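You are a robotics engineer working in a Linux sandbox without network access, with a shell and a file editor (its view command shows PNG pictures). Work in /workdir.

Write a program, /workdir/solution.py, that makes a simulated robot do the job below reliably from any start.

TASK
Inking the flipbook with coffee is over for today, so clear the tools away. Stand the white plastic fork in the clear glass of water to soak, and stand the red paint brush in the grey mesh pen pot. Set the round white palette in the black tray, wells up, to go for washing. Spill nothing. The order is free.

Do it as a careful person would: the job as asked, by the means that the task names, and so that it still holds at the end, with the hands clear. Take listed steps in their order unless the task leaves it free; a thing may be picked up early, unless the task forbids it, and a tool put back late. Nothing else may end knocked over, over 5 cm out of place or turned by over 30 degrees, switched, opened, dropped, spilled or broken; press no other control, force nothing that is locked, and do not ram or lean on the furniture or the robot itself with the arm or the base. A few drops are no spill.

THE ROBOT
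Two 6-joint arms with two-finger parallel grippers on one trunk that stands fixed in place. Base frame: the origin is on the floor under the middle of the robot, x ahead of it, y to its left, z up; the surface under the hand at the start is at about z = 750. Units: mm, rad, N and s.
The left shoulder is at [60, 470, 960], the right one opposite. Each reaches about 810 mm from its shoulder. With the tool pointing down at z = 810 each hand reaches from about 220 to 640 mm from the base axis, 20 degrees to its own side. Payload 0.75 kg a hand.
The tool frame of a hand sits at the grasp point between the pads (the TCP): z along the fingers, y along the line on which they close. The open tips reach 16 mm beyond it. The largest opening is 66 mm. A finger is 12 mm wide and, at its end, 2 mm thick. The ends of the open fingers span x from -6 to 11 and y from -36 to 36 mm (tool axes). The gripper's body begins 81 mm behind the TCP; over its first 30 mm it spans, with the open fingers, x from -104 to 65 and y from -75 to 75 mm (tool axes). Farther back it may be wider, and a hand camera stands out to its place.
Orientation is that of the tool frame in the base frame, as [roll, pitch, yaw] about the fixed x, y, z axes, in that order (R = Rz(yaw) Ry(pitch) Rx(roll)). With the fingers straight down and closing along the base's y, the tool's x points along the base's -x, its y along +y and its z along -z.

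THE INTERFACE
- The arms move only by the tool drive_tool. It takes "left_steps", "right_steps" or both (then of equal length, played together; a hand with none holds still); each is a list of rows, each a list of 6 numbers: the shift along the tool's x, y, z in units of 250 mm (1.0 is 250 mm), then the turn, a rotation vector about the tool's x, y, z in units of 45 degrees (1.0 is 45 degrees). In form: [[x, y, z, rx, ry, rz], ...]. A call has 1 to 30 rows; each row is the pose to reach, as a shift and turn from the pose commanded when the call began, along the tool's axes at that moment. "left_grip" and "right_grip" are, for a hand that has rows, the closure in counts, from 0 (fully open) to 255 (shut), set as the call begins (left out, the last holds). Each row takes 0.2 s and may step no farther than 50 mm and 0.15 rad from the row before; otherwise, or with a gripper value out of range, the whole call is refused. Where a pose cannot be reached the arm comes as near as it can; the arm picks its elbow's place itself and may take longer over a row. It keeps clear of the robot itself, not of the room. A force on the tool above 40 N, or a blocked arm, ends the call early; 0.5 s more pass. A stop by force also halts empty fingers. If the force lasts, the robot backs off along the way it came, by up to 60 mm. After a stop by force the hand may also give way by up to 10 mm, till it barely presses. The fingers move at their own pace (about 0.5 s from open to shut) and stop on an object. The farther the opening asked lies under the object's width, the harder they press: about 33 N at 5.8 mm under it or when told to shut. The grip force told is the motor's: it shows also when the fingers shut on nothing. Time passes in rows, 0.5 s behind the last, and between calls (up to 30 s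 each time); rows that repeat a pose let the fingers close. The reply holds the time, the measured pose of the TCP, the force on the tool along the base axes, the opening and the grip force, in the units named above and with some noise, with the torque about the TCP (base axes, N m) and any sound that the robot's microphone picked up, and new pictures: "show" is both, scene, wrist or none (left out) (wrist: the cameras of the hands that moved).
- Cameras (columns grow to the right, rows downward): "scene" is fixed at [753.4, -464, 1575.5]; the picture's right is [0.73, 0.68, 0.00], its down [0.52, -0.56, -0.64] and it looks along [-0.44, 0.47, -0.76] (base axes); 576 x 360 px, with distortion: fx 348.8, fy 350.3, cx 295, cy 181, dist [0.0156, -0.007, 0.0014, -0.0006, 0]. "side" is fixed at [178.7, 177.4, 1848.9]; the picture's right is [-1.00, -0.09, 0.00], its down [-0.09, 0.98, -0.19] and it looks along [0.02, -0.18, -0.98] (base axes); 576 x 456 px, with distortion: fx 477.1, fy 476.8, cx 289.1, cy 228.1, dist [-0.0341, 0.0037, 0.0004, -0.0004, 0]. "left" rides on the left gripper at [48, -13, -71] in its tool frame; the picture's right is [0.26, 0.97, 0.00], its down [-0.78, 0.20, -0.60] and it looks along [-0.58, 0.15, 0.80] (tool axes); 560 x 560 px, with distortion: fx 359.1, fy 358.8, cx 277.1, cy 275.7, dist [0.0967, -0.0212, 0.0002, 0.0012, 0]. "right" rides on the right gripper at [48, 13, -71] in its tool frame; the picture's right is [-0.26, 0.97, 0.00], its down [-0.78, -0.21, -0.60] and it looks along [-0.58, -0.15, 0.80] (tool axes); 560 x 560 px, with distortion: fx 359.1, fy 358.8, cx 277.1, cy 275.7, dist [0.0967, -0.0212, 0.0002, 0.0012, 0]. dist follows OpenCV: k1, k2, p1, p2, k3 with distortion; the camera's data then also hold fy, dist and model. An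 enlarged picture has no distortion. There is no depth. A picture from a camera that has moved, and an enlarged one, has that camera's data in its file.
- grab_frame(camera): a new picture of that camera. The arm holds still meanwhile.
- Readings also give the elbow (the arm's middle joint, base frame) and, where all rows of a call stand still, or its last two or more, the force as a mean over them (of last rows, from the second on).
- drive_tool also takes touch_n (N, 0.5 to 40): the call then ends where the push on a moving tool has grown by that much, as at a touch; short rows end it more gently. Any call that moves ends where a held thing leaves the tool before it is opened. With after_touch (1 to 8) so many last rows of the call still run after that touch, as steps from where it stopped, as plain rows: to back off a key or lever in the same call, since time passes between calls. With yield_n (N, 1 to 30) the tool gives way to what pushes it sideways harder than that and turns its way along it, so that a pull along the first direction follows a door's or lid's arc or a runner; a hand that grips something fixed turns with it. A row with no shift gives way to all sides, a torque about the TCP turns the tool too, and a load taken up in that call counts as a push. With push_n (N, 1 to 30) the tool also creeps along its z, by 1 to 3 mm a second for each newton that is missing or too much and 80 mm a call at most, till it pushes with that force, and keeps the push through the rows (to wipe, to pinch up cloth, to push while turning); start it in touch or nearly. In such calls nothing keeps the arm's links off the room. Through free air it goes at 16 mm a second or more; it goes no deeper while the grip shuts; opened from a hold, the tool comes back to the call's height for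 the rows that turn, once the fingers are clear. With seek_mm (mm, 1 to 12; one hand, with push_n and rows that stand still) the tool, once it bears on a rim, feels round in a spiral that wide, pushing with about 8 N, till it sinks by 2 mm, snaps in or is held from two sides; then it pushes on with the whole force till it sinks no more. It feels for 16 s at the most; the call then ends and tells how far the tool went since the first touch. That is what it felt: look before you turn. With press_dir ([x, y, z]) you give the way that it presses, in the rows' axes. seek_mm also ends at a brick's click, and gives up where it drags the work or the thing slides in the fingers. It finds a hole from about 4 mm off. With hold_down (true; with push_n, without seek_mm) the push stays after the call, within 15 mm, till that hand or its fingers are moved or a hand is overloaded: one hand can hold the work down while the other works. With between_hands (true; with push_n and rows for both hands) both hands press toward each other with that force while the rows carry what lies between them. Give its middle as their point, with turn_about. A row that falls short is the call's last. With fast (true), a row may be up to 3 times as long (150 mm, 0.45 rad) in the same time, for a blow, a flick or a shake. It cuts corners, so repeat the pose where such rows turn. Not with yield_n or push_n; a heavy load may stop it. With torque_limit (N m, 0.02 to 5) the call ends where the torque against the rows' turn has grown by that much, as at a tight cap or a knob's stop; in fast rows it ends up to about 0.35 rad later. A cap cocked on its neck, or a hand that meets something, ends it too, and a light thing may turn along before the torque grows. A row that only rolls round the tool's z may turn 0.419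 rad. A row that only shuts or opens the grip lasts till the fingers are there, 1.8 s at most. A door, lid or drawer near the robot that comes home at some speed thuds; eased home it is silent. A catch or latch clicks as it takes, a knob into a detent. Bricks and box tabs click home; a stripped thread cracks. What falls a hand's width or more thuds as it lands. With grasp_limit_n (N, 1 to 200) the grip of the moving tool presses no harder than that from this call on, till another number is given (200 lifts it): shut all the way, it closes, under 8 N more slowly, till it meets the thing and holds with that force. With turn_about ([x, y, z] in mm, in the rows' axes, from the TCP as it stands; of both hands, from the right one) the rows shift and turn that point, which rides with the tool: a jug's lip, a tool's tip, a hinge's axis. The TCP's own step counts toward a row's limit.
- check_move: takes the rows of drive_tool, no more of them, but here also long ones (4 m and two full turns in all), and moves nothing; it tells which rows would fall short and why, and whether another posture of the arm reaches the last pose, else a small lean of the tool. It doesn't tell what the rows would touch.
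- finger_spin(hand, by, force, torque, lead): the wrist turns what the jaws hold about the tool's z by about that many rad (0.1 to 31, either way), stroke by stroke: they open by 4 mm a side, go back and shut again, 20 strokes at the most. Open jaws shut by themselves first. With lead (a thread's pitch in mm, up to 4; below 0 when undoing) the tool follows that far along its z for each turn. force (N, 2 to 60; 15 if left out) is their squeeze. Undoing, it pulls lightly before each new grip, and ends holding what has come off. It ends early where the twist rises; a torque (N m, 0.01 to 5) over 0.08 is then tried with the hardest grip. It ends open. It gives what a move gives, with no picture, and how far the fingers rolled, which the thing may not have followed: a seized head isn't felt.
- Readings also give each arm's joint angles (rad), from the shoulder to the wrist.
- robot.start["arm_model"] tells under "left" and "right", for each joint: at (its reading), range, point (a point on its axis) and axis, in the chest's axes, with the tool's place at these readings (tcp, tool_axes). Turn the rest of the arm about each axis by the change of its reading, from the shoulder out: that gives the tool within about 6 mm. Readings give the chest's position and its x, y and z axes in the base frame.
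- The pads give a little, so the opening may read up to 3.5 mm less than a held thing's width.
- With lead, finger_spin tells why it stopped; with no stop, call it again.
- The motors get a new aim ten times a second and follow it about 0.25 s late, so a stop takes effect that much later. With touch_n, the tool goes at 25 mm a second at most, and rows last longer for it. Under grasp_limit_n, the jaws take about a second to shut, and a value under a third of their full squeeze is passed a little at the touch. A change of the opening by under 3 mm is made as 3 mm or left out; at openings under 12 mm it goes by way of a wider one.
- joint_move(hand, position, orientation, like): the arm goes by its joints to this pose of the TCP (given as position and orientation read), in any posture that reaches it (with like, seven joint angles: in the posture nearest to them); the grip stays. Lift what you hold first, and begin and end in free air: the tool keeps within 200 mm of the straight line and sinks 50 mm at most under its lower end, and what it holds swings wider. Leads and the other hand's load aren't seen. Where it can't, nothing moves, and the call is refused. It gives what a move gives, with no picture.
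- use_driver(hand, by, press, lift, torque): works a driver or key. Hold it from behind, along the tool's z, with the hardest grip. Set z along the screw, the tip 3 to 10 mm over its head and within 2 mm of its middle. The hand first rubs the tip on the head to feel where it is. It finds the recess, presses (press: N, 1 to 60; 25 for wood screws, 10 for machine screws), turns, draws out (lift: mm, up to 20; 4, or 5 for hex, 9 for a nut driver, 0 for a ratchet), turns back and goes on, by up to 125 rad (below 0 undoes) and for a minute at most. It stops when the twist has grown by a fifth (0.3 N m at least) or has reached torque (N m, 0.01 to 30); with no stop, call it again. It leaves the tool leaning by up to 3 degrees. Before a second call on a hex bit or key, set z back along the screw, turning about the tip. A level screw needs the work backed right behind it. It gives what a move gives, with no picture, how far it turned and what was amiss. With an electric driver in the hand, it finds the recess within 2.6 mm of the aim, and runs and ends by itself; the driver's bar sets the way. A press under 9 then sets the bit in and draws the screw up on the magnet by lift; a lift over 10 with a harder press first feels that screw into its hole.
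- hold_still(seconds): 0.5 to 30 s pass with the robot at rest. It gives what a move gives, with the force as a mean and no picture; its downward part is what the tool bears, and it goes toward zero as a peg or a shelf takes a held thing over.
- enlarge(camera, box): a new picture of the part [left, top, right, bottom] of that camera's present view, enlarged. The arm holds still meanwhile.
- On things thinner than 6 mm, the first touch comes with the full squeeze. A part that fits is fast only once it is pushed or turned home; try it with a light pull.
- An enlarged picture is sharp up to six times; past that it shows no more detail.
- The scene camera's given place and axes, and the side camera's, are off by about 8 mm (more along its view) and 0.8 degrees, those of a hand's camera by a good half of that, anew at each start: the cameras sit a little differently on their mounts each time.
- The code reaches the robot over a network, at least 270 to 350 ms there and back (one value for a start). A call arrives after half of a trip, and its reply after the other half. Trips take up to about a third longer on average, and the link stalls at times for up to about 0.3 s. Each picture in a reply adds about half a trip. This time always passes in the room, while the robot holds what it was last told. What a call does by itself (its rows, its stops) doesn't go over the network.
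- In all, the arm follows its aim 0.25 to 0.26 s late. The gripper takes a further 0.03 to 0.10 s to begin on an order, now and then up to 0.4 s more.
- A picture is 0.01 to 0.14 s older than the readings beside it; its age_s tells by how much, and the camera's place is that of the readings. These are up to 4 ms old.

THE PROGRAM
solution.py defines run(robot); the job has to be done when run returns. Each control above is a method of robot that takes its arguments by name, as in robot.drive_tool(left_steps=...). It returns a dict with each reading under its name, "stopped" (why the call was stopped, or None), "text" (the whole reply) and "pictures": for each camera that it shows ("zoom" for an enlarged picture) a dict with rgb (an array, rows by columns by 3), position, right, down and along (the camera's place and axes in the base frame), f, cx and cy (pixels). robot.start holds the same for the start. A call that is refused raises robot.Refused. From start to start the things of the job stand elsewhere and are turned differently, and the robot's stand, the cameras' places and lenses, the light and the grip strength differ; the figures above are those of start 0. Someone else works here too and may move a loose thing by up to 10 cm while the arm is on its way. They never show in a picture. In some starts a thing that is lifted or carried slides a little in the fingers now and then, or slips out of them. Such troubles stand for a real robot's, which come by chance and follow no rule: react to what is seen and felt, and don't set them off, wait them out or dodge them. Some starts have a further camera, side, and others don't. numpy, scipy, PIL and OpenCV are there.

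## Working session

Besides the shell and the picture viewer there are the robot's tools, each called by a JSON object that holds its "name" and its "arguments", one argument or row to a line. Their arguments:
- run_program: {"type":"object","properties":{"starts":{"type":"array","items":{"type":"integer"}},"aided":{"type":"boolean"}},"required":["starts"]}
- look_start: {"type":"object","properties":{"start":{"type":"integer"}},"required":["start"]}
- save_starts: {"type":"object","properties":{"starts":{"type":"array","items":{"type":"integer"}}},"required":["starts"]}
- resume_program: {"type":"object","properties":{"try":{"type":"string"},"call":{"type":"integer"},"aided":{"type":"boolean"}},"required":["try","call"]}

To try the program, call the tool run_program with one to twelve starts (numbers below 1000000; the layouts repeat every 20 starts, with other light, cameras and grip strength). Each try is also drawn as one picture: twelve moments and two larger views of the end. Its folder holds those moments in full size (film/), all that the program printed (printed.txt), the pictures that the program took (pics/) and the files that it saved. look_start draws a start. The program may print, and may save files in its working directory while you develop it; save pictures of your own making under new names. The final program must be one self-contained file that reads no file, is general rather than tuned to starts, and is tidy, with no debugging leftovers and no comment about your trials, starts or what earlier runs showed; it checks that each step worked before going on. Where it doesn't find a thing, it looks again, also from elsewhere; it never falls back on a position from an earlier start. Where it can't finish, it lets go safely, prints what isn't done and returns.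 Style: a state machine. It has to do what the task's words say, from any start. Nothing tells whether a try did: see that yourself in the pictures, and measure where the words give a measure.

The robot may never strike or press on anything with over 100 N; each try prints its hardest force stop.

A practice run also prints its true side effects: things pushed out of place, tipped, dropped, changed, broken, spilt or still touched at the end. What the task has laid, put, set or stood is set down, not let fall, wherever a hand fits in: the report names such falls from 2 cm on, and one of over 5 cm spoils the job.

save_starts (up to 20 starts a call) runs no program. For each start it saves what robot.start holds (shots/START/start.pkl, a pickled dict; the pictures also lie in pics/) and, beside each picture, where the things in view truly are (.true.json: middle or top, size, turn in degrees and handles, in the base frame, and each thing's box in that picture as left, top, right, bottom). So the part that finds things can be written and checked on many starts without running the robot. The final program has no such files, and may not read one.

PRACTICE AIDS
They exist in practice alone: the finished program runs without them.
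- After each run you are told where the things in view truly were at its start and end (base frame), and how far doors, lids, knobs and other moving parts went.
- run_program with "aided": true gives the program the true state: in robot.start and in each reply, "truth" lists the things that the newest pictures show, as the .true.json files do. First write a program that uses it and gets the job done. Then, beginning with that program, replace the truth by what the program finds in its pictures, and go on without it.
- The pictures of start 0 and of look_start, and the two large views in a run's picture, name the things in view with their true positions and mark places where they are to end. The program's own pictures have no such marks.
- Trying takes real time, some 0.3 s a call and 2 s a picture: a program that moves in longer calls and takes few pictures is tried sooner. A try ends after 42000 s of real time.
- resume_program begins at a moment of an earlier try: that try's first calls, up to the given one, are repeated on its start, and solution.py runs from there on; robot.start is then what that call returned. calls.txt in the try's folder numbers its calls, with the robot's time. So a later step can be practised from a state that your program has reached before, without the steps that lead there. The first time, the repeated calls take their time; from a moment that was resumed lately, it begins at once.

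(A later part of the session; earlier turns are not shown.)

{"name": "run_program", "arguments": {
  "starts": [100,101,102,103,104,105,106,107,108,109,110,111],
  "aided": false
}}

```text
start 100: the program ran to its end; ended at 730 s after 264 calls; force stops 0; side effects: none; picture: runs/031_start100/film.png
truly, at the start (base frame, mm): stained plastic fork middle [429.0, -185.0, 756.0], turned -94.0 degrees; rinsing glass middle [343.0, 46.0, 796.0], turned -55.0 degrees; paint palette middle [579.0, -25.0, 757.0], turned 91.0 degrees; card tray top [370.0, 260.0, 754.0], turned -90.0 degrees; paint brush middle [481.0, -248.0, 754.0], turned -81.0 degrees; pen pot middle [231.0, -105.0, 799.0], turned -78.0 degrees; card tray middle [370.0, 260.0, 782.0], turned -90.0 degrees; small coffee jug middle [560.0, -210.0, 790.0], turned -65.0 degrees; paper napkin middle [470.0, -350.0, 750.0], its own corners [[393.0, -300.0, 750.0], [420.0, -427.0, 750.0], [547.0, -400.0, 751.0], [520.0, -273.0, 751.0]], 100% lying open
truly, at the end (base frame, mm): stained plastic fork middle [361.0, 50.0, 820.0], turned 16.0 degrees; rinsing glass middle [343.0, 46.0, 796.0], turned -55.0 degrees; paint palette middle [393.0, 260.0, 761.0], turned -157.0 degrees; card tray top [370.0, 260.0, 754.0], turned -90.0 degrees; paint brush middle [250.0, -104.0, 830.0], turned 170.0 degrees; pen pot middle [231.0, -105.0, 799.0], turned -78.0 degrees; pencil middle [350.0, 612.0, 754.0], turned -90.0 degrees; card tray middle [370.0, 260.0, 783.0], turned -90.0 degrees; paper napkin middle [470.0, -350.0, 750.0], its own corners [[393.0, -300.0, 750.0], [420.0, -427.0, 750.0], [547.0, -400.0, 751.0], [520.0, -273.0, 751.0]], 100% lying open; half-inked card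 middle [520.0, 500.0, 759.0], its own corners [[472.0, 576.0, 759.0], [472.0, 424.0, 759.0], [568.0, 424.0, 759.0], [568.0, 576.0, 759.0]], 100% lying open; light pad middle [525.0, 520.0, 754.0], turned -90.0 degrees; wrapped pack of cards middle [560.0, -490.0, 762.0], turned -10.0 degrees; eraser middle [470.0, 690.0, 755.0], turned -20.0 degrees
truly, parts that move: desk fan vanes turns from 0 (shut) to 180 (open) degrees: 0 at the start, 0 to 0 on the way, 0 at the end; desk fan speed dial turns from 0 (shut) to 120 (open) degrees: 0 at the start, 0 to 0 on the way, 0 at the end; key lamp switch turns from -8 (shut) to 8 (open) degrees: 8 at the start, 8 to 8 on the way, 8 at the end; dial turns from 0 (shut) to 355 (open) degrees: 0 at the start, 0 to 0 on the way, 0 at the end; light pad power key slides from 0 (shut) to 2 (open) mm: -0 at the start, -0 to -0 on the way, -0 at the end
The fork is in the glass.
The brush is in the pot.
The palette is in the tray.

start 101: the program ran to its end; ended at 638 s after 225 calls; force stops 0; side effects: none; picture: runs/031_start101/film.png
truly, at the start (base frame, mm): stained plastic fork middle [445.0, -107.0, 756.0], turned 101.0 degrees; rinsing glass middle [339.0, -135.0, 796.0], turned -80.0 degrees; paint palette middle [590.0, -55.0, 757.0], turned -90.0 degrees; card tray top [370.0, 160.0, 754.0], turned -90.0 degrees; paint brush middle [598.0, -201.0, 753.0], turned 0.0 degrees; pen pot middle [259.0, -245.0, 799.0], turned -77.0 degrees; card tray middle [370.0, 160.0, 782.0], turned -90.0 degrees; small coffee jug middle [560.0, -310.0, 790.0], turned -65.0 degrees
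truly, at the end (base frame, mm): stained plastic fork middle [331.0, -119.0, 820.0], turned 118.0 degrees; rinsing glass middle [339.0, -135.0, 796.0], turned -80.0 degrees; paint palette middle [346.0, 147.0, 761.0], turned -61.0 degrees; card tray top [370.0, 160.0, 754.0], turned -90.0 degrees; paint brush middle [239.0, -241.0, 830.0], turned -25.0 degrees; pen pot middle [259.0, -245.0, 799.0], turned -77.0 degrees; pencil middle [350.0, 512.0, 754.0], turned -90.0 degrees; paper napkin middle [470.0, -450.0, 750.0], its own corners [[393.0, -400.0, 750.0], [420.0, -527.0, 750.0], [547.0, -500.0, 751.0], [520.0, -373.0, 751.0]], 100% lying open; eraser middle [470.0, 590.0, 755.0], turned -20.0 degrees; half-inked card middle [520.0, 400.0, 759.0], its own corners [[472.0, 476.0, 759.0], [472.0, 324.0, 759.0], [568.0, 324.0, 759.0], [568.0, 476.0, 759.0]], 100% lying open; light pad middle [525.0, 420.0, 754.0], turned -90.0 degrees
truly, parts that move: light pad power key slides from 0 (shut) to 2 (open) mm: -0 at the start, -0 to -0 on the way, -0 at the end; desk fan vanes turns from 0 (shut) to 180 (open) degrees: 0 at the start, 0 to 0 on the way, 0 at the end; dial turns from 0 (shut) to 355 (open) degrees: 0 at the start, 0 to 0 on the way, 0 at the end; desk fan speed dial turns from 0 (shut) to 120 (open) degrees: 0 at the start, 0 to 0 on the way, 0 at the end
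The fork is in the glass.
The brush is in the pot.
The palette is in the tray.

start 102: the program ran to its end; ended at 558 s after 207 calls; force stops 0; side effects: none; picture: runs/031_start102/film.png
truly, at the start (base frame, mm): stained plastic fork middle [492.0, 63.0, 756.0], turned 91.0 degrees; rinsing glass middle [327.0, 90.0, 796.0], turned 170.0 degrees; paint palette middle [640.0, 96.0, 757.0], turned -90.0 degrees; card tray top [420.0, 310.0, 754.0], turned -90.0 degrees; paint brush middle [450.0, -30.0, 753.0], turned 89.0 degrees; pen pot middle [325.0, -212.0, 799.0], turned -149.0 degrees; card tray middle [420.0, 310.0, 782.0], turned -90.0 degrees; small coffee jug middle [610.0, -160.0, 790.0], turned -65.0 degrees; paper napkin middle [520.0, -300.0, 750.0], its own corners [[443.0, -250.0, 750.0], [470.0, -377.0, 750.0], [597.0, -350.0, 751.0], [570.0, -223.0, 751.0]], 100% lying open; finished card middle [656.0, 287.0, 750.0], its own corners [[607.0, 363.0, 750.0], [608.0, 211.0, 750.0], [705.0, 212.0, 750.0], [703.0, 364.0, 750.0]], 100% lying open
truly, at the end (base frame, mm): stained plastic fork middle [326.0, 72.0, 820.0], turned -92.0 degrees; rinsing glass middle [327.0, 90.0, 796.0], turned 170.0 degrees; paint palette middle [472.0, 308.0, 761.0], turned -100.0 degrees; card tray top [420.0, 310.0, 754.0], turned -90.0 degrees; paint brush middle [342.0, -221.0, 830.0], turned 141.0 degrees; pen pot middle [325.0, -212.0, 799.0], turned -149.0 degrees; card tray middle [420.0, 310.0, 783.0], turned -90.0 degrees; pencil middle [400.0, 662.0, 754.0], turned -90.0 degrees
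truly, parts that move: desk fan vanes turns from 0 (shut) to 180 (open) degrees: 0 at the start, 0 to 0 on the way, 0 at the end; key lamp switch turns from -8 (shut) to 8 (open) degrees: 8 at the start, 8 to 8 on the way, 8 at the end; dial turns from 0 (shut) to 355 (open) degrees: 0 at the start, 0 to 0 on the way, 0 at the end; light pad power key slides from 0 (shut) to 2 (open) mm: -0 at the start, -0 to -0 on the way, -0 at the end
The fork is in the glass.
The brush is in the pot.
The palette is in the tray.

start 103: the program ran to its end; ended at 623 s after 218 calls; force stops 0; side effects: none; picture: runs/031_start103/film.png
truly, at the start (base frame, mm): stained plastic fork middle [428.0, -76.0, 756.0], turned -96.0 degrees; rinsing glass middle [420.0, 62.0, 796.0], turned 14.0 degrees; paint palette middle [590.0, 46.0, 757.0], turned -90.0 degrees; card tray top [370.0, 260.0, 754.0], turned -90.0 degrees; paint brush middle [445.0, -263.0, 754.0], turned -114.0 degrees; pen pot middle [290.0, -240.0, 799.0], turned -93.0 degrees; card tray middle [370.0, 260.0, 782.0], turned -90.0 degrees; small coffee jug middle [560.0, -210.0, 790.0], turned -65.0 degrees; paper napkin middle [470.0, -350.0, 750.0], its own corners [[393.0, -300.0, 750.0], [420.0, -427.0, 750.0], [547.0, -400.0, 751.0], [520.0, -273.0, 751.0]], 100% lying open
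truly, at the end (base frame, mm): stained plastic fork middle [437.0, 66.0, 820.0], turned 20.0 degrees; rinsing glass middle [420.0, 62.0, 796.0], turned 14.0 degrees; paint palette middle [398.0, 261.0, 761.0], turned -18.0 degrees; card tray top [370.0, 260.0, 754.0], turned -90.0 degrees; paint brush middle [293.0, -220.0, 831.0], turned -86.0 degrees; pen pot middle [290.0, -240.0, 799.0], turned -93.0 degrees; pencil middle [350.0, 612.0, 754.0], turned -90.0 degrees; card tray middle [370.0, 260.0, 783.0], turned -90.0 degrees; paper napkin middle [470.0, -350.0, 750.0], its own corners [[393.0, -300.0, 750.0], [420.0, -427.0, 750.0], [547.0, -400.0, 751.0], [520.0, -273.0, 751.0]], 100% lying open; half-inked card middle [520.0, 500.0, 759.0], its own corners [[472.0, 576.0, 759.0], [472.0, 424.0, 759.0], [568.0, 424.0, 759.0], [568.0, 576.0, 759.0]], 100% lying open; light pad middle [525.0, 520.0, 754.0], turned -90.0 degrees; wrapped pack of cards middle [560.0, -490.0, 762.0], turned -10.0 degrees; eraser middle [470.0, 690.0, 755.0], turned -20.0 degrees
truly, parts that move: light pad power key slides from 0 (shut) to 2 (open) mm: -0 at the start, -0 to -0 on the way, -0 at the end; desk fan vanes turns from 0 (shut) to 180 (open) degrees: 0 at the start, 0 to 0 on the way, 0 at the end; key lamp switch turns from -8 (shut) to 8 (open) degrees: 8 at the start, 8 to 8 on the way, 8 at the end; dial turns from 0 (shut) to 355 (open) degrees: 0 at the start, 0 to 0 on the way, 0 at the end; desk fan speed dial turns from 0 (shut) to 120 (open) degrees: 0 at the start, 0 to 0 on the way, 0 at the end
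The fork is in the glass.
The brush is in the pot.
The palette is in the tray.

start 104: the program ran to its end; ended at 840 s after 309 calls; force stops 0; side effects: none; picture: runs/031_start104/film.png
truly, at the start (base frame, mm): stained plastic fork middle [430.0, -126.0, 756.0], turned -90.0 degrees; rinsing glass middle [327.0, -38.0, 796.0], turned 36.0 degrees; paint palette middle [553.0, -57.0, 757.0], turned -77.0 degrees; card tray top [370.0, 210.0, 754.0], turned -90.0 degrees; paint brush middle [470.0, -263.0, 753.0], turned -90.0 degrees; pen pot middle [261.0, -216.0, 799.0], turned 118.0 degrees; card tray middle [370.0, 210.0, 782.0], turned -90.0 degrees; small coffee jug middle [560.0, -260.0, 790.0], turned -65.0 degrees; paper napkin middle [470.0, -400.0, 750.0], its own corners [[393.0, -350.0, 750.0], [420.0, -477.0, 750.0], [547.0, -450.0, 751.0], [520.0, -323.0, 751.0]], 100% lying open
truly, at the end (base frame, mm): stained plastic fork middle [312.0, -28.0, 820.0], turned 140.0 degrees; rinsing glass middle [327.0, -38.0, 796.0], turned 36.0 degrees; paint palette middle [419.0, 208.0, 761.0], turned -41.0 degrees; card tray top [370.0, 210.0, 754.0], turned -90.0 degrees; paint brush middle [281.0, -215.0, 831.0], turned 171.0 degrees; pen pot middle [261.0, -216.0, 799.0], turned 118.0 degrees; pencil middle [350.0, 562.0, 754.0], turned -90.0 degrees; paper napkin middle [470.0, -400.0, 750.0], its own corners [[393.0, -350.0, 750.0], [420.0, -477.0, 750.0], [547.0, -450.0, 751.0], [520.0, -323.0, 751.0]], 100% lying open; half-inked card middle [520.0, 450.0, 759.0], its own corners [[472.0, 526.0, 759.0], [472.0, 374.0, 759.0], [568.0, 374.0, 759.0], [568.0, 526.0, 759.0]], 100% lying open; light pad middle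 [525.0, 470.0, 754.0], turned -90.0 degrees; eraser middle [470.0, 640.0, 755.0], turned -20.0 degrees; card tray middle [370.0, 210.0, 783.0], turned -90.0 degrees; wrapped pack of cards middle [560.0, -540.0, 762.0], turned -10.0 degrees
truly, parts that move: desk fan vanes turns from 0 (shut) to 180 (open) degrees: 0 at the start, 0 to 0 on the way, 0 at the end; dial turns from 0 (shut) to 355 (open) degrees: 0 at the start, 0 to 0 on the way, 0 at the end; desk fan speed dial turns from 0 (shut) to 120 (open) degrees: 0 at the start, 0 to 0 on the way, 0 at the end; lens flap turns from 0 (shut) to 150 (open) degrees: 0 at the start, 0 to 0 on the way, 0 at the end; light pad power key slides from 0 (shut) to 2 (open) mm: -0 at the start, -0 to -0 on the way, -0 at the end
In 'approach': the fork is not under the hand.
In 'lay_aside': the right arm stopped: stopped in row 5 (right hand): the held thing left the tool; the commanded pose is now the measured one.
The fork is in the glass.
The brush is in the pot.
The palette is in the tray.

start 105: the program ran to its end; ended at 592 s after 208 calls; force stops 0; side effects: none; picture: runs/031_start105/film.png
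truly, at the start (base frame, mm): stained plastic fork middle [480.0, 187.0, 756.0], turned 110.0 degrees; rinsing glass middle [341.0, 173.0, 796.0], turned -121.0 degrees; paint palette middle [624.0, 172.0, 757.0], turned 82.0 degrees; card tray top [420.0, 410.0, 754.0], turned -90.0 degrees; paint brush middle [491.0, -110.0, 754.0], turned -63.0 degrees; pen pot middle [259.0, -32.0, 799.0], turned 171.0 degrees; card tray middle [420.0, 410.0, 782.0], turned -90.0 degrees; finished card middle [656.0, 387.0, 750.0], its own corners [[607.0, 463.0, 750.0], [608.0, 311.0, 750.0], [705.0, 311.0, 750.0], [703.0, 464.0, 750.0]], 100% lying open; small coffee jug middle [610.0, -60.0, 790.0], turned -65.0 degrees; paper napkin middle [520.0, -200.0, 750.0], its own corners [[443.0, -150.0, 750.0], [470.0, -277.0, 750.0], [597.0, -250.0, 751.0], [570.0, -123.0, 751.0]], 100% lying open
truly, at the end (base frame, mm): stained plastic fork middle [352.0, 187.0, 820.0], turned 50.0 degrees; rinsing glass middle [341.0, 173.0, 796.0], turned -121.0 degrees; paint palette middle [470.0, 411.0, 761.0], turned 62.0 degrees; card tray top [420.0, 410.0, 754.0], turned -90.0 degrees; paint brush middle [255.0, -13.0, 831.0], turned -63.0 degrees; pen pot middle [259.0, -32.0, 799.0], turned 171.0 degrees; card tray middle [420.0, 410.0, 783.0], turned -90.0 degrees; mug middle [570.0, -700.0, 957.0], turned 110.0 degrees; teaspoon middle [475.0, -810.0, 917.0], turned -82.0 degrees
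truly, parts that move: desk fan vanes turns from 0 (shut) to 180 (open) degrees: 0 at the start, 0 to 0 on the way, 0 at the end; desk fan speed dial turns from 0 (shut) to 120 (open) degrees: 0 at the start, 0 to 0 on the way, 0 at the end; dial turns from 0 (shut) to 355 (open) degrees: 0 at the start, 0 to 0 on the way, 0 at the end; light pad power key slides from 0 (shut) to 2 (open) mm: -0 at the start, -0 to -0 on the way, -0 at the end
The fork is in the glass.
The brush is in the pot.
The palette is in the tray.

start 106: the program ran to its end; ended at 590 s after 207 calls; force stops 0; side effects: none; picture: runs/031_start106/film.png
truly, at the start (base frame, mm): stained plastic fork middle [505.0, 40.0, 756.0], turned -86.0 degrees; rinsing glass middle [234.0, 107.0, 796.0], turned 107.0 degrees; paint palette middle [634.0, 79.0, 757.0], turned -82.0 degrees; card tray top [420.0, 310.0, 754.0], turned -90.0 degrees; paint brush middle [453.0, -104.0, 753.0], turned -102.0 degrees; pen pot middle [238.0, -35.0, 799.0], turned -170.0 degrees; card tray middle [420.0, 310.0, 782.0], turned -90.0 degrees; small coffee jug middle [610.0, -160.0, 790.0], turned -65.0 degrees; paper napkin middle [520.0, -300.0, 750.0], its own corners [[443.0, -250.0, 750.0], [470.0, -377.0, 750.0], [597.0, -350.0, 751.0], [570.0, -223.0, 751.0]], 100% lying open
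truly, at the end (base frame, mm): stained plastic fork middle [250.0, 115.0, 820.0], turned 29.0 degrees; rinsing glass middle [234.0, 107.0, 796.0], turned 107.0 degrees; paint palette middle [471.0, 308.0, 761.0], turned -93.0 degrees; card tray top [420.0, 310.0, 754.0], turned -90.0 degrees; paint brush middle [219.0, -30.0, 830.0], turned -26.0 degrees; pen pot middle [238.0, -35.0, 799.0], turned -170.0 degrees; pencil middle [400.0, 662.0, 754.0], turned -90.0 degrees; card tray middle [420.0, 310.0, 783.0], turned -90.0 degrees; paper napkin middle [520.0, -300.0, 750.0], its own corners [[443.0, -250.0, 750.0], [470.0, -377.0, 750.0], [597.0, -350.0, 751.0], [570.0, -223.0, 751.0]], 100% lying open
truly, parts that move: desk fan vanes turns from 0 (shut) to 180 (open) degrees: 0 at the start, 0 to 0 on the way, 0 at the end; key lamp switch turns from -8 (shut) to 8 (open) degrees: 8 at the start, 8 to 8 on the way, 8 at the end; dial turns from 0 (shut) to 355 (open) degrees: 0 at the start, 0 to 0 on the way, 0 at the end; desk fan speed dial turns from 0 (shut) to 120 (open) degrees: 0 at the start, 0 to 0 on the way, 0 at the end; light pad power key slides from 0 (shut) to 2 (open) mm: -0 at the start, -0 to -0 on the way, -0 at the end
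The fork is in the glass.
The brush is in the pot.
The palette is in the tray.

start 107: the program ran to its end; ended at 724 s after 248 calls; force stops 0; side effects: none; picture: runs/031_start107/film.png
truly, at the start (base frame, mm): stained plastic fork middle [395.0, -7.0, 756.0], turned -95.0 degrees; rinsing glass middle [293.0, -52.0, 796.0], turned -131.0 degrees; paint palette middle [566.0, -34.0, 757.0], turned -164.0 degrees; card tray top [370.0, 260.0, 754.0], turned -90.0 degrees; paint brush middle [422.0, -270.0, 754.0], turned -83.0 degrees; pen pot middle [264.0, -168.0, 799.0], turned 80.0 degrees; card tray middle [370.0, 260.0, 782.0], turned -90.0 degrees; small coffee jug middle [560.0, -210.0, 790.0], turned -65.0 degrees; paper napkin middle [470.0, -350.0, 750.0], its own corners [[393.0, -300.0, 750.0], [420.0, -427.0, 750.0], [547.0, -400.0, 751.0], [520.0, -273.0, 751.0]], 100% lying open; finished card middle [606.0, 237.0, 750.0], its own corners [[557.0, 313.0, 750.0], [558.0, 161.0, 750.0], [655.0, 162.0, 750.0], [653.0, 314.0, 750.0]], 100% lying open
truly, at the end (base frame, mm): stained plastic fork middle [284.0, -37.0, 820.0], turned 118.0 degrees; rinsing glass middle [293.0, -52.0, 796.0], turned -131.0 degrees; paint palette middle [420.0, 260.0, 761.0], turned -82.0 degrees; card tray top [370.0, 260.0, 754.0], turned -90.0 degrees; paint brush middle [273.0, -185.0, 830.0], turned 132.0 degrees; pen pot middle [264.0, -168.0, 799.0], turned 80.0 degrees; pencil middle [350.0, 612.0, 754.0], turned -90.0 degrees; card tray middle [370.0, 260.0, 783.0], turned -90.0 degrees; paper napkin middle [470.0, -350.0, 750.0], its own corners [[393.0, -300.0, 750.0], [420.0, -427.0, 750.0], [547.0, -400.0, 751.0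], [520.0, -273.0, 751.0]], 100% lying open; half-inked card middle [520.0, 500.0, 759.0], its own corners [[472.0, 576.0, 759.0], [472.0, 424.0, 759.0], [568.0, 424.0, 759.0], [568.0, 576.0, 759.0]], 100% lying open; light pad middle [525.0, 520.0, 754.0], turned -90.0 degrees; wrapped pack of cards middle [560.0, -490.0, 762.0], turned -10.0 degrees; eraser middle [470.0, 690.0, 755.0], turned -20.0 degrees
truly, parts that move: light pad power key slides from 0 (shut) to 2 (open) mm: -0 at the start, -0 to -0 on the way, -0 at the end; desk fan vanes turns from 0 (shut) to 180 (open) degrees: 0 at the start, 0 to 0 on the way, 0 at the end; desk fan speed dial turns from 0 (shut) to 120 (open) degrees: 0 at the start, 0 to 0 on the way, 0 at the end; key lamp switch turns from -8 (shut) to 8 (open) degrees: 8 at the start, 8 to 8 on the way, 8 at the end; dial turns from 0 (shut) to 355 (open) degrees: 0 at the start, 0 to 0 on the way, 0 at the end
In 'approach': the palette is not under the hand.
The fork is in the glass.
The brush is in the pot.
The palette is in the tray.

start 108: the program ran to its end; ended at 831 s after 285 calls; force stops 0; side effects: none; picture: runs/031_start108/film.png
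truly, at the start (base frame, mm): stained plastic fork middle [446.0, 8.0, 756.0], turned 101.0 degrees; rinsing glass middle [295.0, 30.0, 796.0], turned -130.0 degrees; paint palette middle [579.0, 25.0, 757.0], turned 99.0 degrees; card tray top [370.0, 260.0, 754.0], turned -90.0 degrees; paint brush middle [393.0, -239.0, 753.0], turned 172.0 degrees; pen pot middle [371.0, -146.0, 799.0], turned 107.0 degrees; card tray middle [370.0, 260.0, 782.0], turned -90.0 degrees; small coffee jug middle [560.0, -210.0, 790.0], turned -65.0 degrees; paper napkin middle [470.0, -350.0, 750.0], its own corners [[393.0, -300.0, 750.0], [420.0, -427.0, 750.0], [547.0, -400.0, 751.0], [520.0, -273.0, 751.0]], 100% lying open; finished card middle [606.0, 237.0, 750.0], its own corners [[557.0, 313.0, 750.0], [558.0, 161.0, 750.0], [655.0, 162.0, 750.0], [653.0, 314.0, 750.0]], 100% lying open
truly, at the end (base frame, mm): stained plastic fork middle [290.0, 13.0, 820.0], turned -100.0 degrees; rinsing glass middle [295.0, 30.0, 796.0], turned -130.0 degrees; paint palette middle [392.0, 260.0, 761.0], turned -177.0 degrees; card tray top [370.0, 260.0, 754.0], turned -90.0 degrees; paint brush middle [384.0, -161.0, 830.0], turned 139.0 degrees; pen pot middle [371.0, -146.0, 799.0], turned 107.0 degrees; pencil middle [350.0, 612.0, 754.0], turned -90.0 degrees; card tray middle [370.0, 260.0, 783.0], turned -90.0 degrees; paper napkin middle [470.0, -350.0, 750.0], its own corners [[393.0, -300.0, 750.0], [420.0, -427.0, 750.0], [547.0, -400.0, 751.0], [520.0, -273.0, 751.0]], 100% lying open; half-inked card middle [520.0, 500.0, 759.0], its own corners [[472.0, 576.0, 759.0], [472.0, 424.0, 759.0], [568.0, 424.0, 759.0], [568.0, 576.0, 759.0]], 100% lying open; light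 pad middle [525.0, 520.0, 754.0], turned -90.0 degrees; wrapped pack of cards middle [560.0, -490.0, 762.0], turned -10.0 degrees; eraser middle [470.0, 690.0, 755.0], turned -20.0 degrees
truly, parts that move: light pad power key slides from 0 (shut) to 2 (open) mm: -0 at the start, -0 to -0 on the way, -0 at the end; desk fan vanes turns from 0 (shut) to 180 (open) degrees: 0 at the start, 0 to 0 on the way, 0 at the end; key lamp switch turns from -8 (shut) to 8 (open) degrees: 8 at the start, 8 to 8 on the way, 8 at the end; dial turns from 0 (shut) to 355 (open) degrees: 0 at the start, 0 to 0 on the way, 0 at the end; desk fan speed dial turns from 0 (shut) to 120 (open) degrees: 0 at the start, 0 to 0 on the way, 0 at the end
In 'grasp': the left arm stopped: stopped in row 8 (left hand): the held thing left the tool; the commanded pose is now the measured one.
In 'approach': the palette is not under the hand.
The fork is in the glass.
The brush is in the pot.
The palette is in the tray.

start 109: the program ran to its end; ended at 633 s after 222 calls; force stops 0; side effects: none; picture: runs/031_start109/film.png
truly, at the start (base frame, mm): stained plastic fork middle [425.0, 33.0, 756.0], turned 93.0 degrees; rinsing glass middle [333.0, 10.0, 796.0], turned -71.0 degrees; paint palette middle [549.0, 15.0, 757.0], turned 89.0 degrees; card tray top [370.0, 260.0, 754.0], turned -90.0 degrees; paint brush middle [440.0, -276.0, 754.0], turned -127.0 degrees; pen pot middle [250.0, -194.0, 799.0], turned -61.0 degrees; card tray middle [370.0, 260.0, 782.0], turned -90.0 degrees; small coffee jug middle [560.0, -210.0, 790.0], turned -65.0 degrees; finished card middle [606.0, 237.0, 750.0], its own corners [[557.0, 313.0, 750.0], [558.0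, 161.0, 750.0], [655.0, 162.0, 750.0], [653.0, 314.0, 750.0]], 100% lying open; paper napkin middle [470.0, -350.0, 750.0], its own corners [[393.0, -300.0, 750.0], [420.0, -427.0, 750.0], [547.0, -400.0, 751.0], [520.0, -273.0, 751.0]], 100% lying open
truly, at the end (base frame, mm): stained plastic fork middle [320.0, -3.0, 821.0], turned -128.0 degrees; rinsing glass middle [333.0, 10.0, 796.0], turned -71.0 degrees; paint palette middle [347.0, 264.0, 761.0], turned -113.0 degrees; card tray top [370.0, 260.0, 754.0], turned -90.0 degrees; paint brush middle [241.0, -176.0, 831.0], turned -52.0 degrees; pen pot middle [250.0, -194.0, 799.0], turned -61.0 degrees; pencil middle [350.0, 612.0, 754.0], turned -90.0 degrees; card tray middle [370.0, 260.0, 783.0], turned -90.0 degrees; paper napkin middle [470.0, -350.0, 750.0], its own corners [[393.0, -300.0, 750.0], [420.0, -427.0, 750.0], [547.0, -400.0, 751.0], [520.0, -273.0, 751.0]], 100% lying open; half-inked card middle [520.0, 500.0, 759.0], its own corners [[472.0, 576.0, 759.0], [472.0, 424.0, 759.0], [568.0, 424.0, 759.0], [568.0, 576.0, 759.0]], 100% lying open; light pad middle [525.0, 520.0, 754.0], turned -90.0 degrees; wrapped pack of cards middle [560.0, -490.0, 762.0], turned -10.0 degrees; eraser middle [470.0, 690.0, 755.0], turned -20.0 degrees
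truly, parts that move: light pad power key slides from 0 (shut) to 2 (open) mm: -0 at the start, -0 to -0 on the way, -0 at the end; desk fan vanes turns from 0 (shut) to 180 (open) degrees: 0 at the start, 0 to 0 on the way, 0 at the end; key lamp switch turns from -8 (shut) to 8 (open) degrees: 8 at the start, 8 to 8 on the way, 8 at the end; dial turns from 0 (shut) to 355 (open) degrees: 0 at the start, 0 to 0 on the way, 0 at the end; desk fan speed dial turns from 0 (shut) to 120 (open) degrees: 0 at the start, 0 to 0 on the way, 0 at the end
The fork is in the glass.
The brush is in the pot.
The palette is in the tray.

start 110: the program ran to its end; ended at 828 s after 306 calls; force stops 0; side effects: none; picture: runs/031_start110/film.png
truly, at the start (base frame, mm): stained plastic fork middle [490.0, -34.0, 756.0], turned 79.0 degrees; rinsing glass middle [387.0, -30.0, 796.0], turned -53.0 degrees; paint palette middle [621.0, -91.0, 757.0], turned -92.0 degrees; card tray top [420.0, 210.0, 754.0], turned -90.0 degrees; paint brush middle [508.0, -282.0, 753.0], turned -89.0 degrees; pen pot middle [272.0, -264.0, 799.0], turned 141.0 degrees; card tray middle [420.0, 210.0, 782.0], turned -90.0 degrees; small coffee jug middle [610.0, -260.0, 790.0], turned -65.0 degrees; paper napkin middle [520.0, -400.0, 750.0], its own corners [[443.0, -350.0, 750.0], [470.0, -477.0, 750.0], [597.0, -450.0, 751.0], [570.0, -323.0, 751.0]], 100% lying open; finished card middle [656.0, 187.0, 750.0], its own corners [[607.0, 263.0, 750.0], [608.0, 111.0, 750.0], [705.0, 111.0, 750.0], [703.0, 264.0, 750.0]], 100% lying open
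truly, at the end (base frame, mm): stained plastic fork middle [405.0, -28.0, 821.0], turned 0.0 degrees; rinsing glass middle [387.0, -30.0, 796.0], turned -53.0 degrees; paint palette middle [442.0, 210.0, 761.0], turned 88.0 degrees; card tray top [420.0, 210.0, 754.0], turned -90.0 degrees; paint brush middle [281.0, -281.0, 830.0], turned 111.0 degrees; pen pot middle [272.0, -264.0, 799.0], turned 141.0 degrees; pencil middle [400.0, 562.0, 754.0], turned -90.0 degrees; paper napkin middle [520.0, -400.0, 750.0], its own corners [[443.0, -350.0, 750.0], [470.0, -477.0, 750.0], [597.0, -450.0, 751.0], [570.0, -323.0, 751.0]], 100% lying open; eraser middle [520.0, 640.0, 755.0], turned -20.0 degrees
truly, parts that move: desk fan vanes turns from 0 (shut) to 180 (open) degrees: 0 at the start, 0 to 0 on the way, 0 at the end; key lamp switch turns from -8 (shut) to 8 (open) degrees: 8 at the start, 8 to 8 on the way, 8 at the end; dial turns from 0 (shut) to 355 (open) degrees: 0 at the start, 0 to 0 on the way, 0 at the end; desk fan speed dial turns from 0 (shut) to 120 (open) degrees: 0 at the start, 0 to 0 on the way, 0 at the end; light pad power key slides from 0 (shut) to 2 (open) mm: -0 at the start, -0 to -0 on the way, -0 at the end
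The fork is in the glass.
The brush is in the pot.
The palette is in the tray.

start 111: the program ran to its end; ended at 634 s after 237 calls; force stops 0; side effects: none; picture: runs/031_start111/film.png
truly, at the start (base frame, mm): stained plastic fork middle [391.0, 34.0, 756.0], turned 89.0 degrees; rinsing glass middle [258.0, -65.0, 796.0], turned -6.0 degrees; paint palette middle [590.0, 46.0, 757.0], turned -90.0 degrees; card tray top [370.0, 260.0, 754.0], turned -90.0 degrees; paint brush middle [566.0, -76.0, 753.0], turned 8.0 degrees; pen pot middle [320.0, -187.0, 799.0], turned 121.0 degrees; card tray middle [370.0, 260.0, 782.0], turned -90.0 degrees; small coffee jug middle [560.0, -210.0, 790.0], turned -65.0 degrees; paper napkin middle [470.0, -350.0, 750.0], its own corners [[393.0, -300.0, 750.0], [420.0, -427.0, 750.0], [547.0, -400.0, 751.0], [520.0, -273.0, 751.0]], 100% lying open; finished card middle [606.0, 237.0, 750.0], its own corners [[557.0, 313.0, 750.0], [558.0, 161.0, 750.0], [655.0, 162.0, 750.0], [653.0, 314.0, 750.0]], 100% lying open
truly, at the end (base frame, mm): stained plastic fork middle [247.0, -80.0, 820.0], turned -128.0 degrees; rinsing glass middle [258.0, -65.0, 796.0], turned -6.0 degrees; paint palette middle [418.0, 245.0, 761.0], turned -119.0 degrees; card tray top [370.0, 260.0, 754.0], turned -90.0 degrees; paint brush middle [337.0, -190.0, 830.0], turned 178.0 degrees; pen pot middle [319.0, -187.0, 799.0], turned 121.0 degrees; pencil middle [350.0, 612.0, 754.0], turned -90.0 degrees; card tray middle [370.0, 260.0, 783.0], turned -90.0 degrees; paper napkin middle [470.0, -350.0, 750.0], its own corners [[393.0, -300.0, 750.0], [420.0, -427.0, 750.0], [547.0, -400.0, 751.0],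 [520.0, -273.0, 751.0]], 100% lying open; half-inked card middle [520.0, 500.0, 759.0], its own corners [[472.0, 576.0, 759.0], [472.0, 424.0, 759.0], [568.0, 424.0, 759.0], [568.0, 576.0, 759.0]], 100% lying open; light pad middle [525.0, 520.0, 754.0], turned -90.0 degrees; wrapped pack of cards middle [560.0, -490.0, 762.0], turned -10.0 degrees; eraser middle [470.0, 690.0, 755.0], turned -20.0 degrees
truly, parts that move: light pad power key slides from 0 (shut) to 2 (open) mm: -0 at the start, -0 to -0 on the way, -0 at the end; desk fan vanes turns from 0 (shut) to 180 (open) degrees: 0 at the start, 0 to 0 on the way, 0 at the end; key lamp switch turns from -8 (shut) to 8 (open) degrees: 8 at the start, 8 to 8 on the way, 8 at the end; dial turns from 0 (shut) to 355 (open) degrees: 0 at the start, 0 to 0 on the way, 0 at the end; desk fan speed dial turns from 0 (shut) to 120 (open) degrees: 0 at the start, 0 to 0 on the way, 0 at the end
In 'gauge': the left arm stopped: stopped in row 1 (left hand): the held thing left the tool; the commanded pose is now the measured one.
The fork is in the glass.
The brush is in the pot.
The palette is in the tray.
```

```bash
cd /workdir && cp solution.py dev/solution_031.py && ls runs/031_start111 && cat runs/031_start111/printed.txt && wc -l runs/031_start111/calls.txt && ls runs/031_start111/film
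```

```text
calls.txt
film
film.png
pics
printed.txt
solution.py
In 'gauge': the left arm stopped: stopped in row 1 (left hand): the held thing left the tool; the commanded pose is now the measured one.
The fork is in the glass.
The brush is in the pot.
The palette is in the tray.
237 runs/031_start111/calls.txt
00_0s.png
01_55s.png
02_79s.png
03_100s.png
04_136s.png
05_187s.png
06_247s.png
07_315s.png
08_374s.png
09_423s.png
10_528s.png
11_634s.png
```

View /workdir/runs/031_start111/film.png

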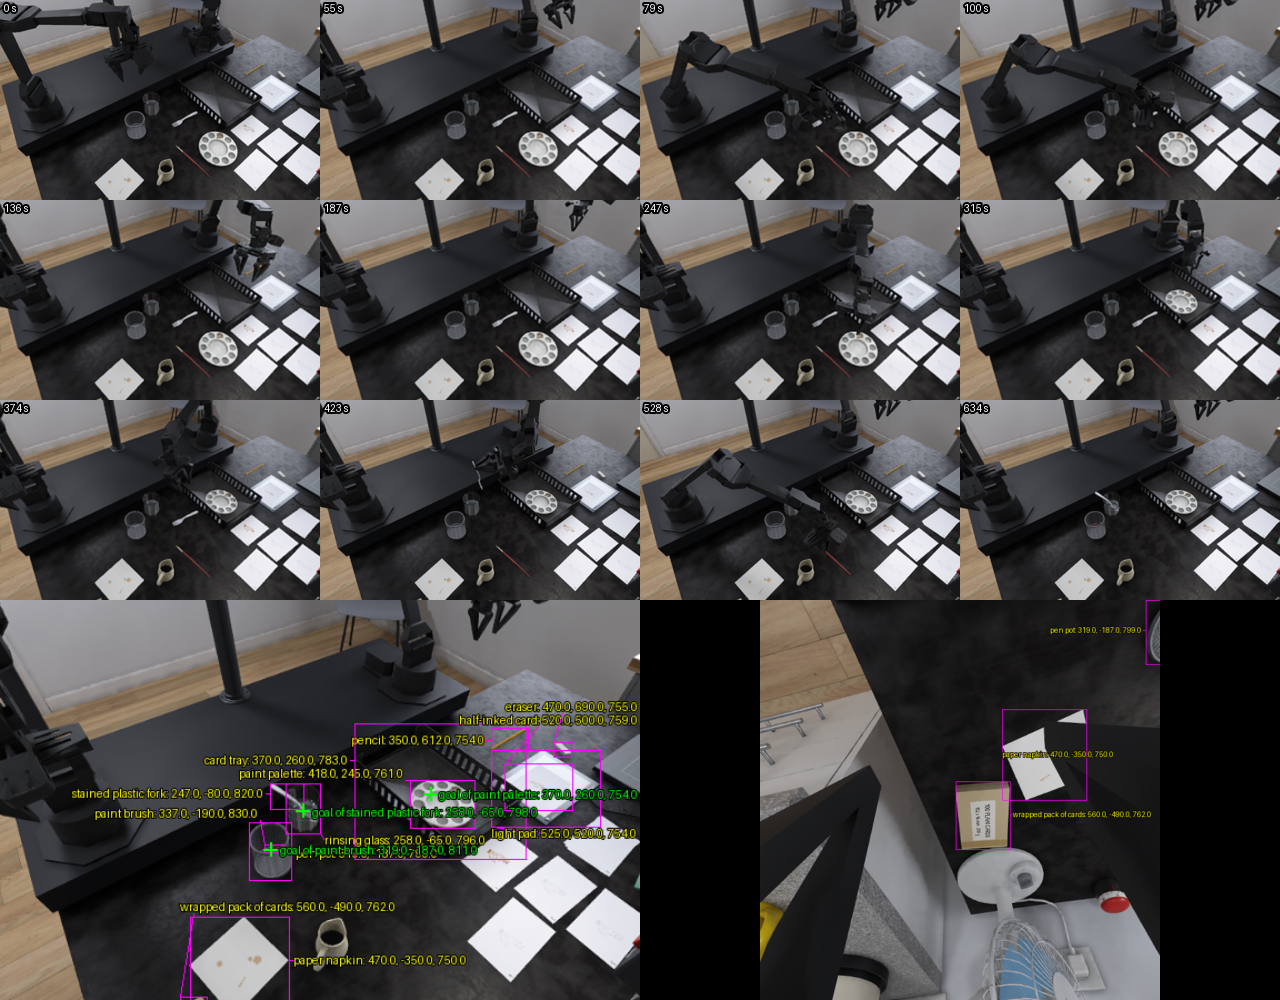

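```bash
cd /workdir && cut -c1-170 runs/031_start111/calls.txt | sed -n 130,237p
```

```text
130 388.1 s drive_tool
131 390.2 s drive_tool
132 390.5 s grab_frame
133 393.3 s drive_tool
134 394.8 s drive_tool
135 396.0 s drive_tool
136 397.2 s drive_tool
137 398.5 s drive_tool
138 399.8 s drive_tool
139 401.1 s drive_tool
140 402.4 s drive_tool
141 404.2 s drive_tool
142 406.7 s drive_tool
143 407.1 s grab_frame
144 411.3 s drive_tool
145 418.2 s drive_tool
146 422.2 s drive_tool
147 422.6 s enlarge
148 423.2 s grab_frame
149 429.9 s drive_tool
150 431.5 s drive_tool
151 431.8 s enlarge
152 433.7 s drive_tool
153 440.6 s drive_tool
154 442.7 s drive_tool
155 443.9 s drive_tool
156 444.3 s enlarge
157 444.9 s enlarge
158 448.7 s drive_tool
159 449.1 s enlarge
160 449.7 s enlarge
161 451.4 s drive_tool
162 452.9 s drive_tool
163 454.1 s drive_tool
164 455.4 s drive_tool
165 456.6 s drive_tool
166 457.8 s drive_tool
167 459.1 s drive_tool
168 460.3 s drive_tool
169 462.1 s drive_tool
170 464.6 s drive_tool
171 468.1 s drive_tool
172 469.9 s drive_tool
173 470.2 s grab_frame
174 480.0 s drive_tool
175 484.0 s drive_tool
176 491.1 s drive_tool
177 494.4 s drive_tool
178 494.8 s grab_frame
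179 499.2 s drive_tool
180 504.8 s drive_tool
181 505.1 s grab_frame
182 506.8 s drive_tool
183 508.7 s drive_tool
184 509.9 s drive_tool
185 511.1 s drive_tool
186 511.5 s grab_frame
187 513.4 s drive_tool
188 514.6 s drive_tool
189 516.1 s drive_tool
190 517.5 s drive_tool
191 518.7 s drive_tool
192 520.0 s drive_tool
193 521.2 s drive_tool
194 522.5 s drive_tool
195 523.8 s drive_tool
196 525.6 s drive_tool
197 528.0 s drive_tool
198 528.4 s grab_frame
199 531.6 s drive_tool
200 538.7 s drive_tool
201 543.8 s drive_tool
202 544.1 s enlarge
203 550.7 s drive_tool
204 551.9 s drive_tool
205 553.1 s drive_tool
206 553.5 s enlarge
207 554.1 s enlarge
208 554.8 s enlarge
209 558.5 s drive_tool
210 559.0 s enlarge
211 559.6 s enlarge
212 560.2 s enlarge
213 562.0 s drive_tool
214 563.5 s drive_tool
215 564.7 s drive_tool
216 566.0 s drive_tool
217 567.2 s drive_tool
218 568.4 s drive_tool
219 569.9 s drive_tool
220 571.3 s drive_tool
221 573.1 s drive_tool
222 575.5 s drive_tool
223 580.2 s drive_tool
224 582.0 s drive_tool
225 582.3 s grab_frame
226 591.5 s drive_tool
227 592.8 s drive_tool
228 599.6 s drive_tool
229 601.5 s drive_tool
230 601.8 s grab_frame
231 611.5 s drive_tool
232 613.1 s drive_tool
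233 620.0 s drive_tool
234 622.2 s drive_tool
235 622.6 s grab_frame
236 631.6 s drive_tool
237 633.8 s drive_tool
```

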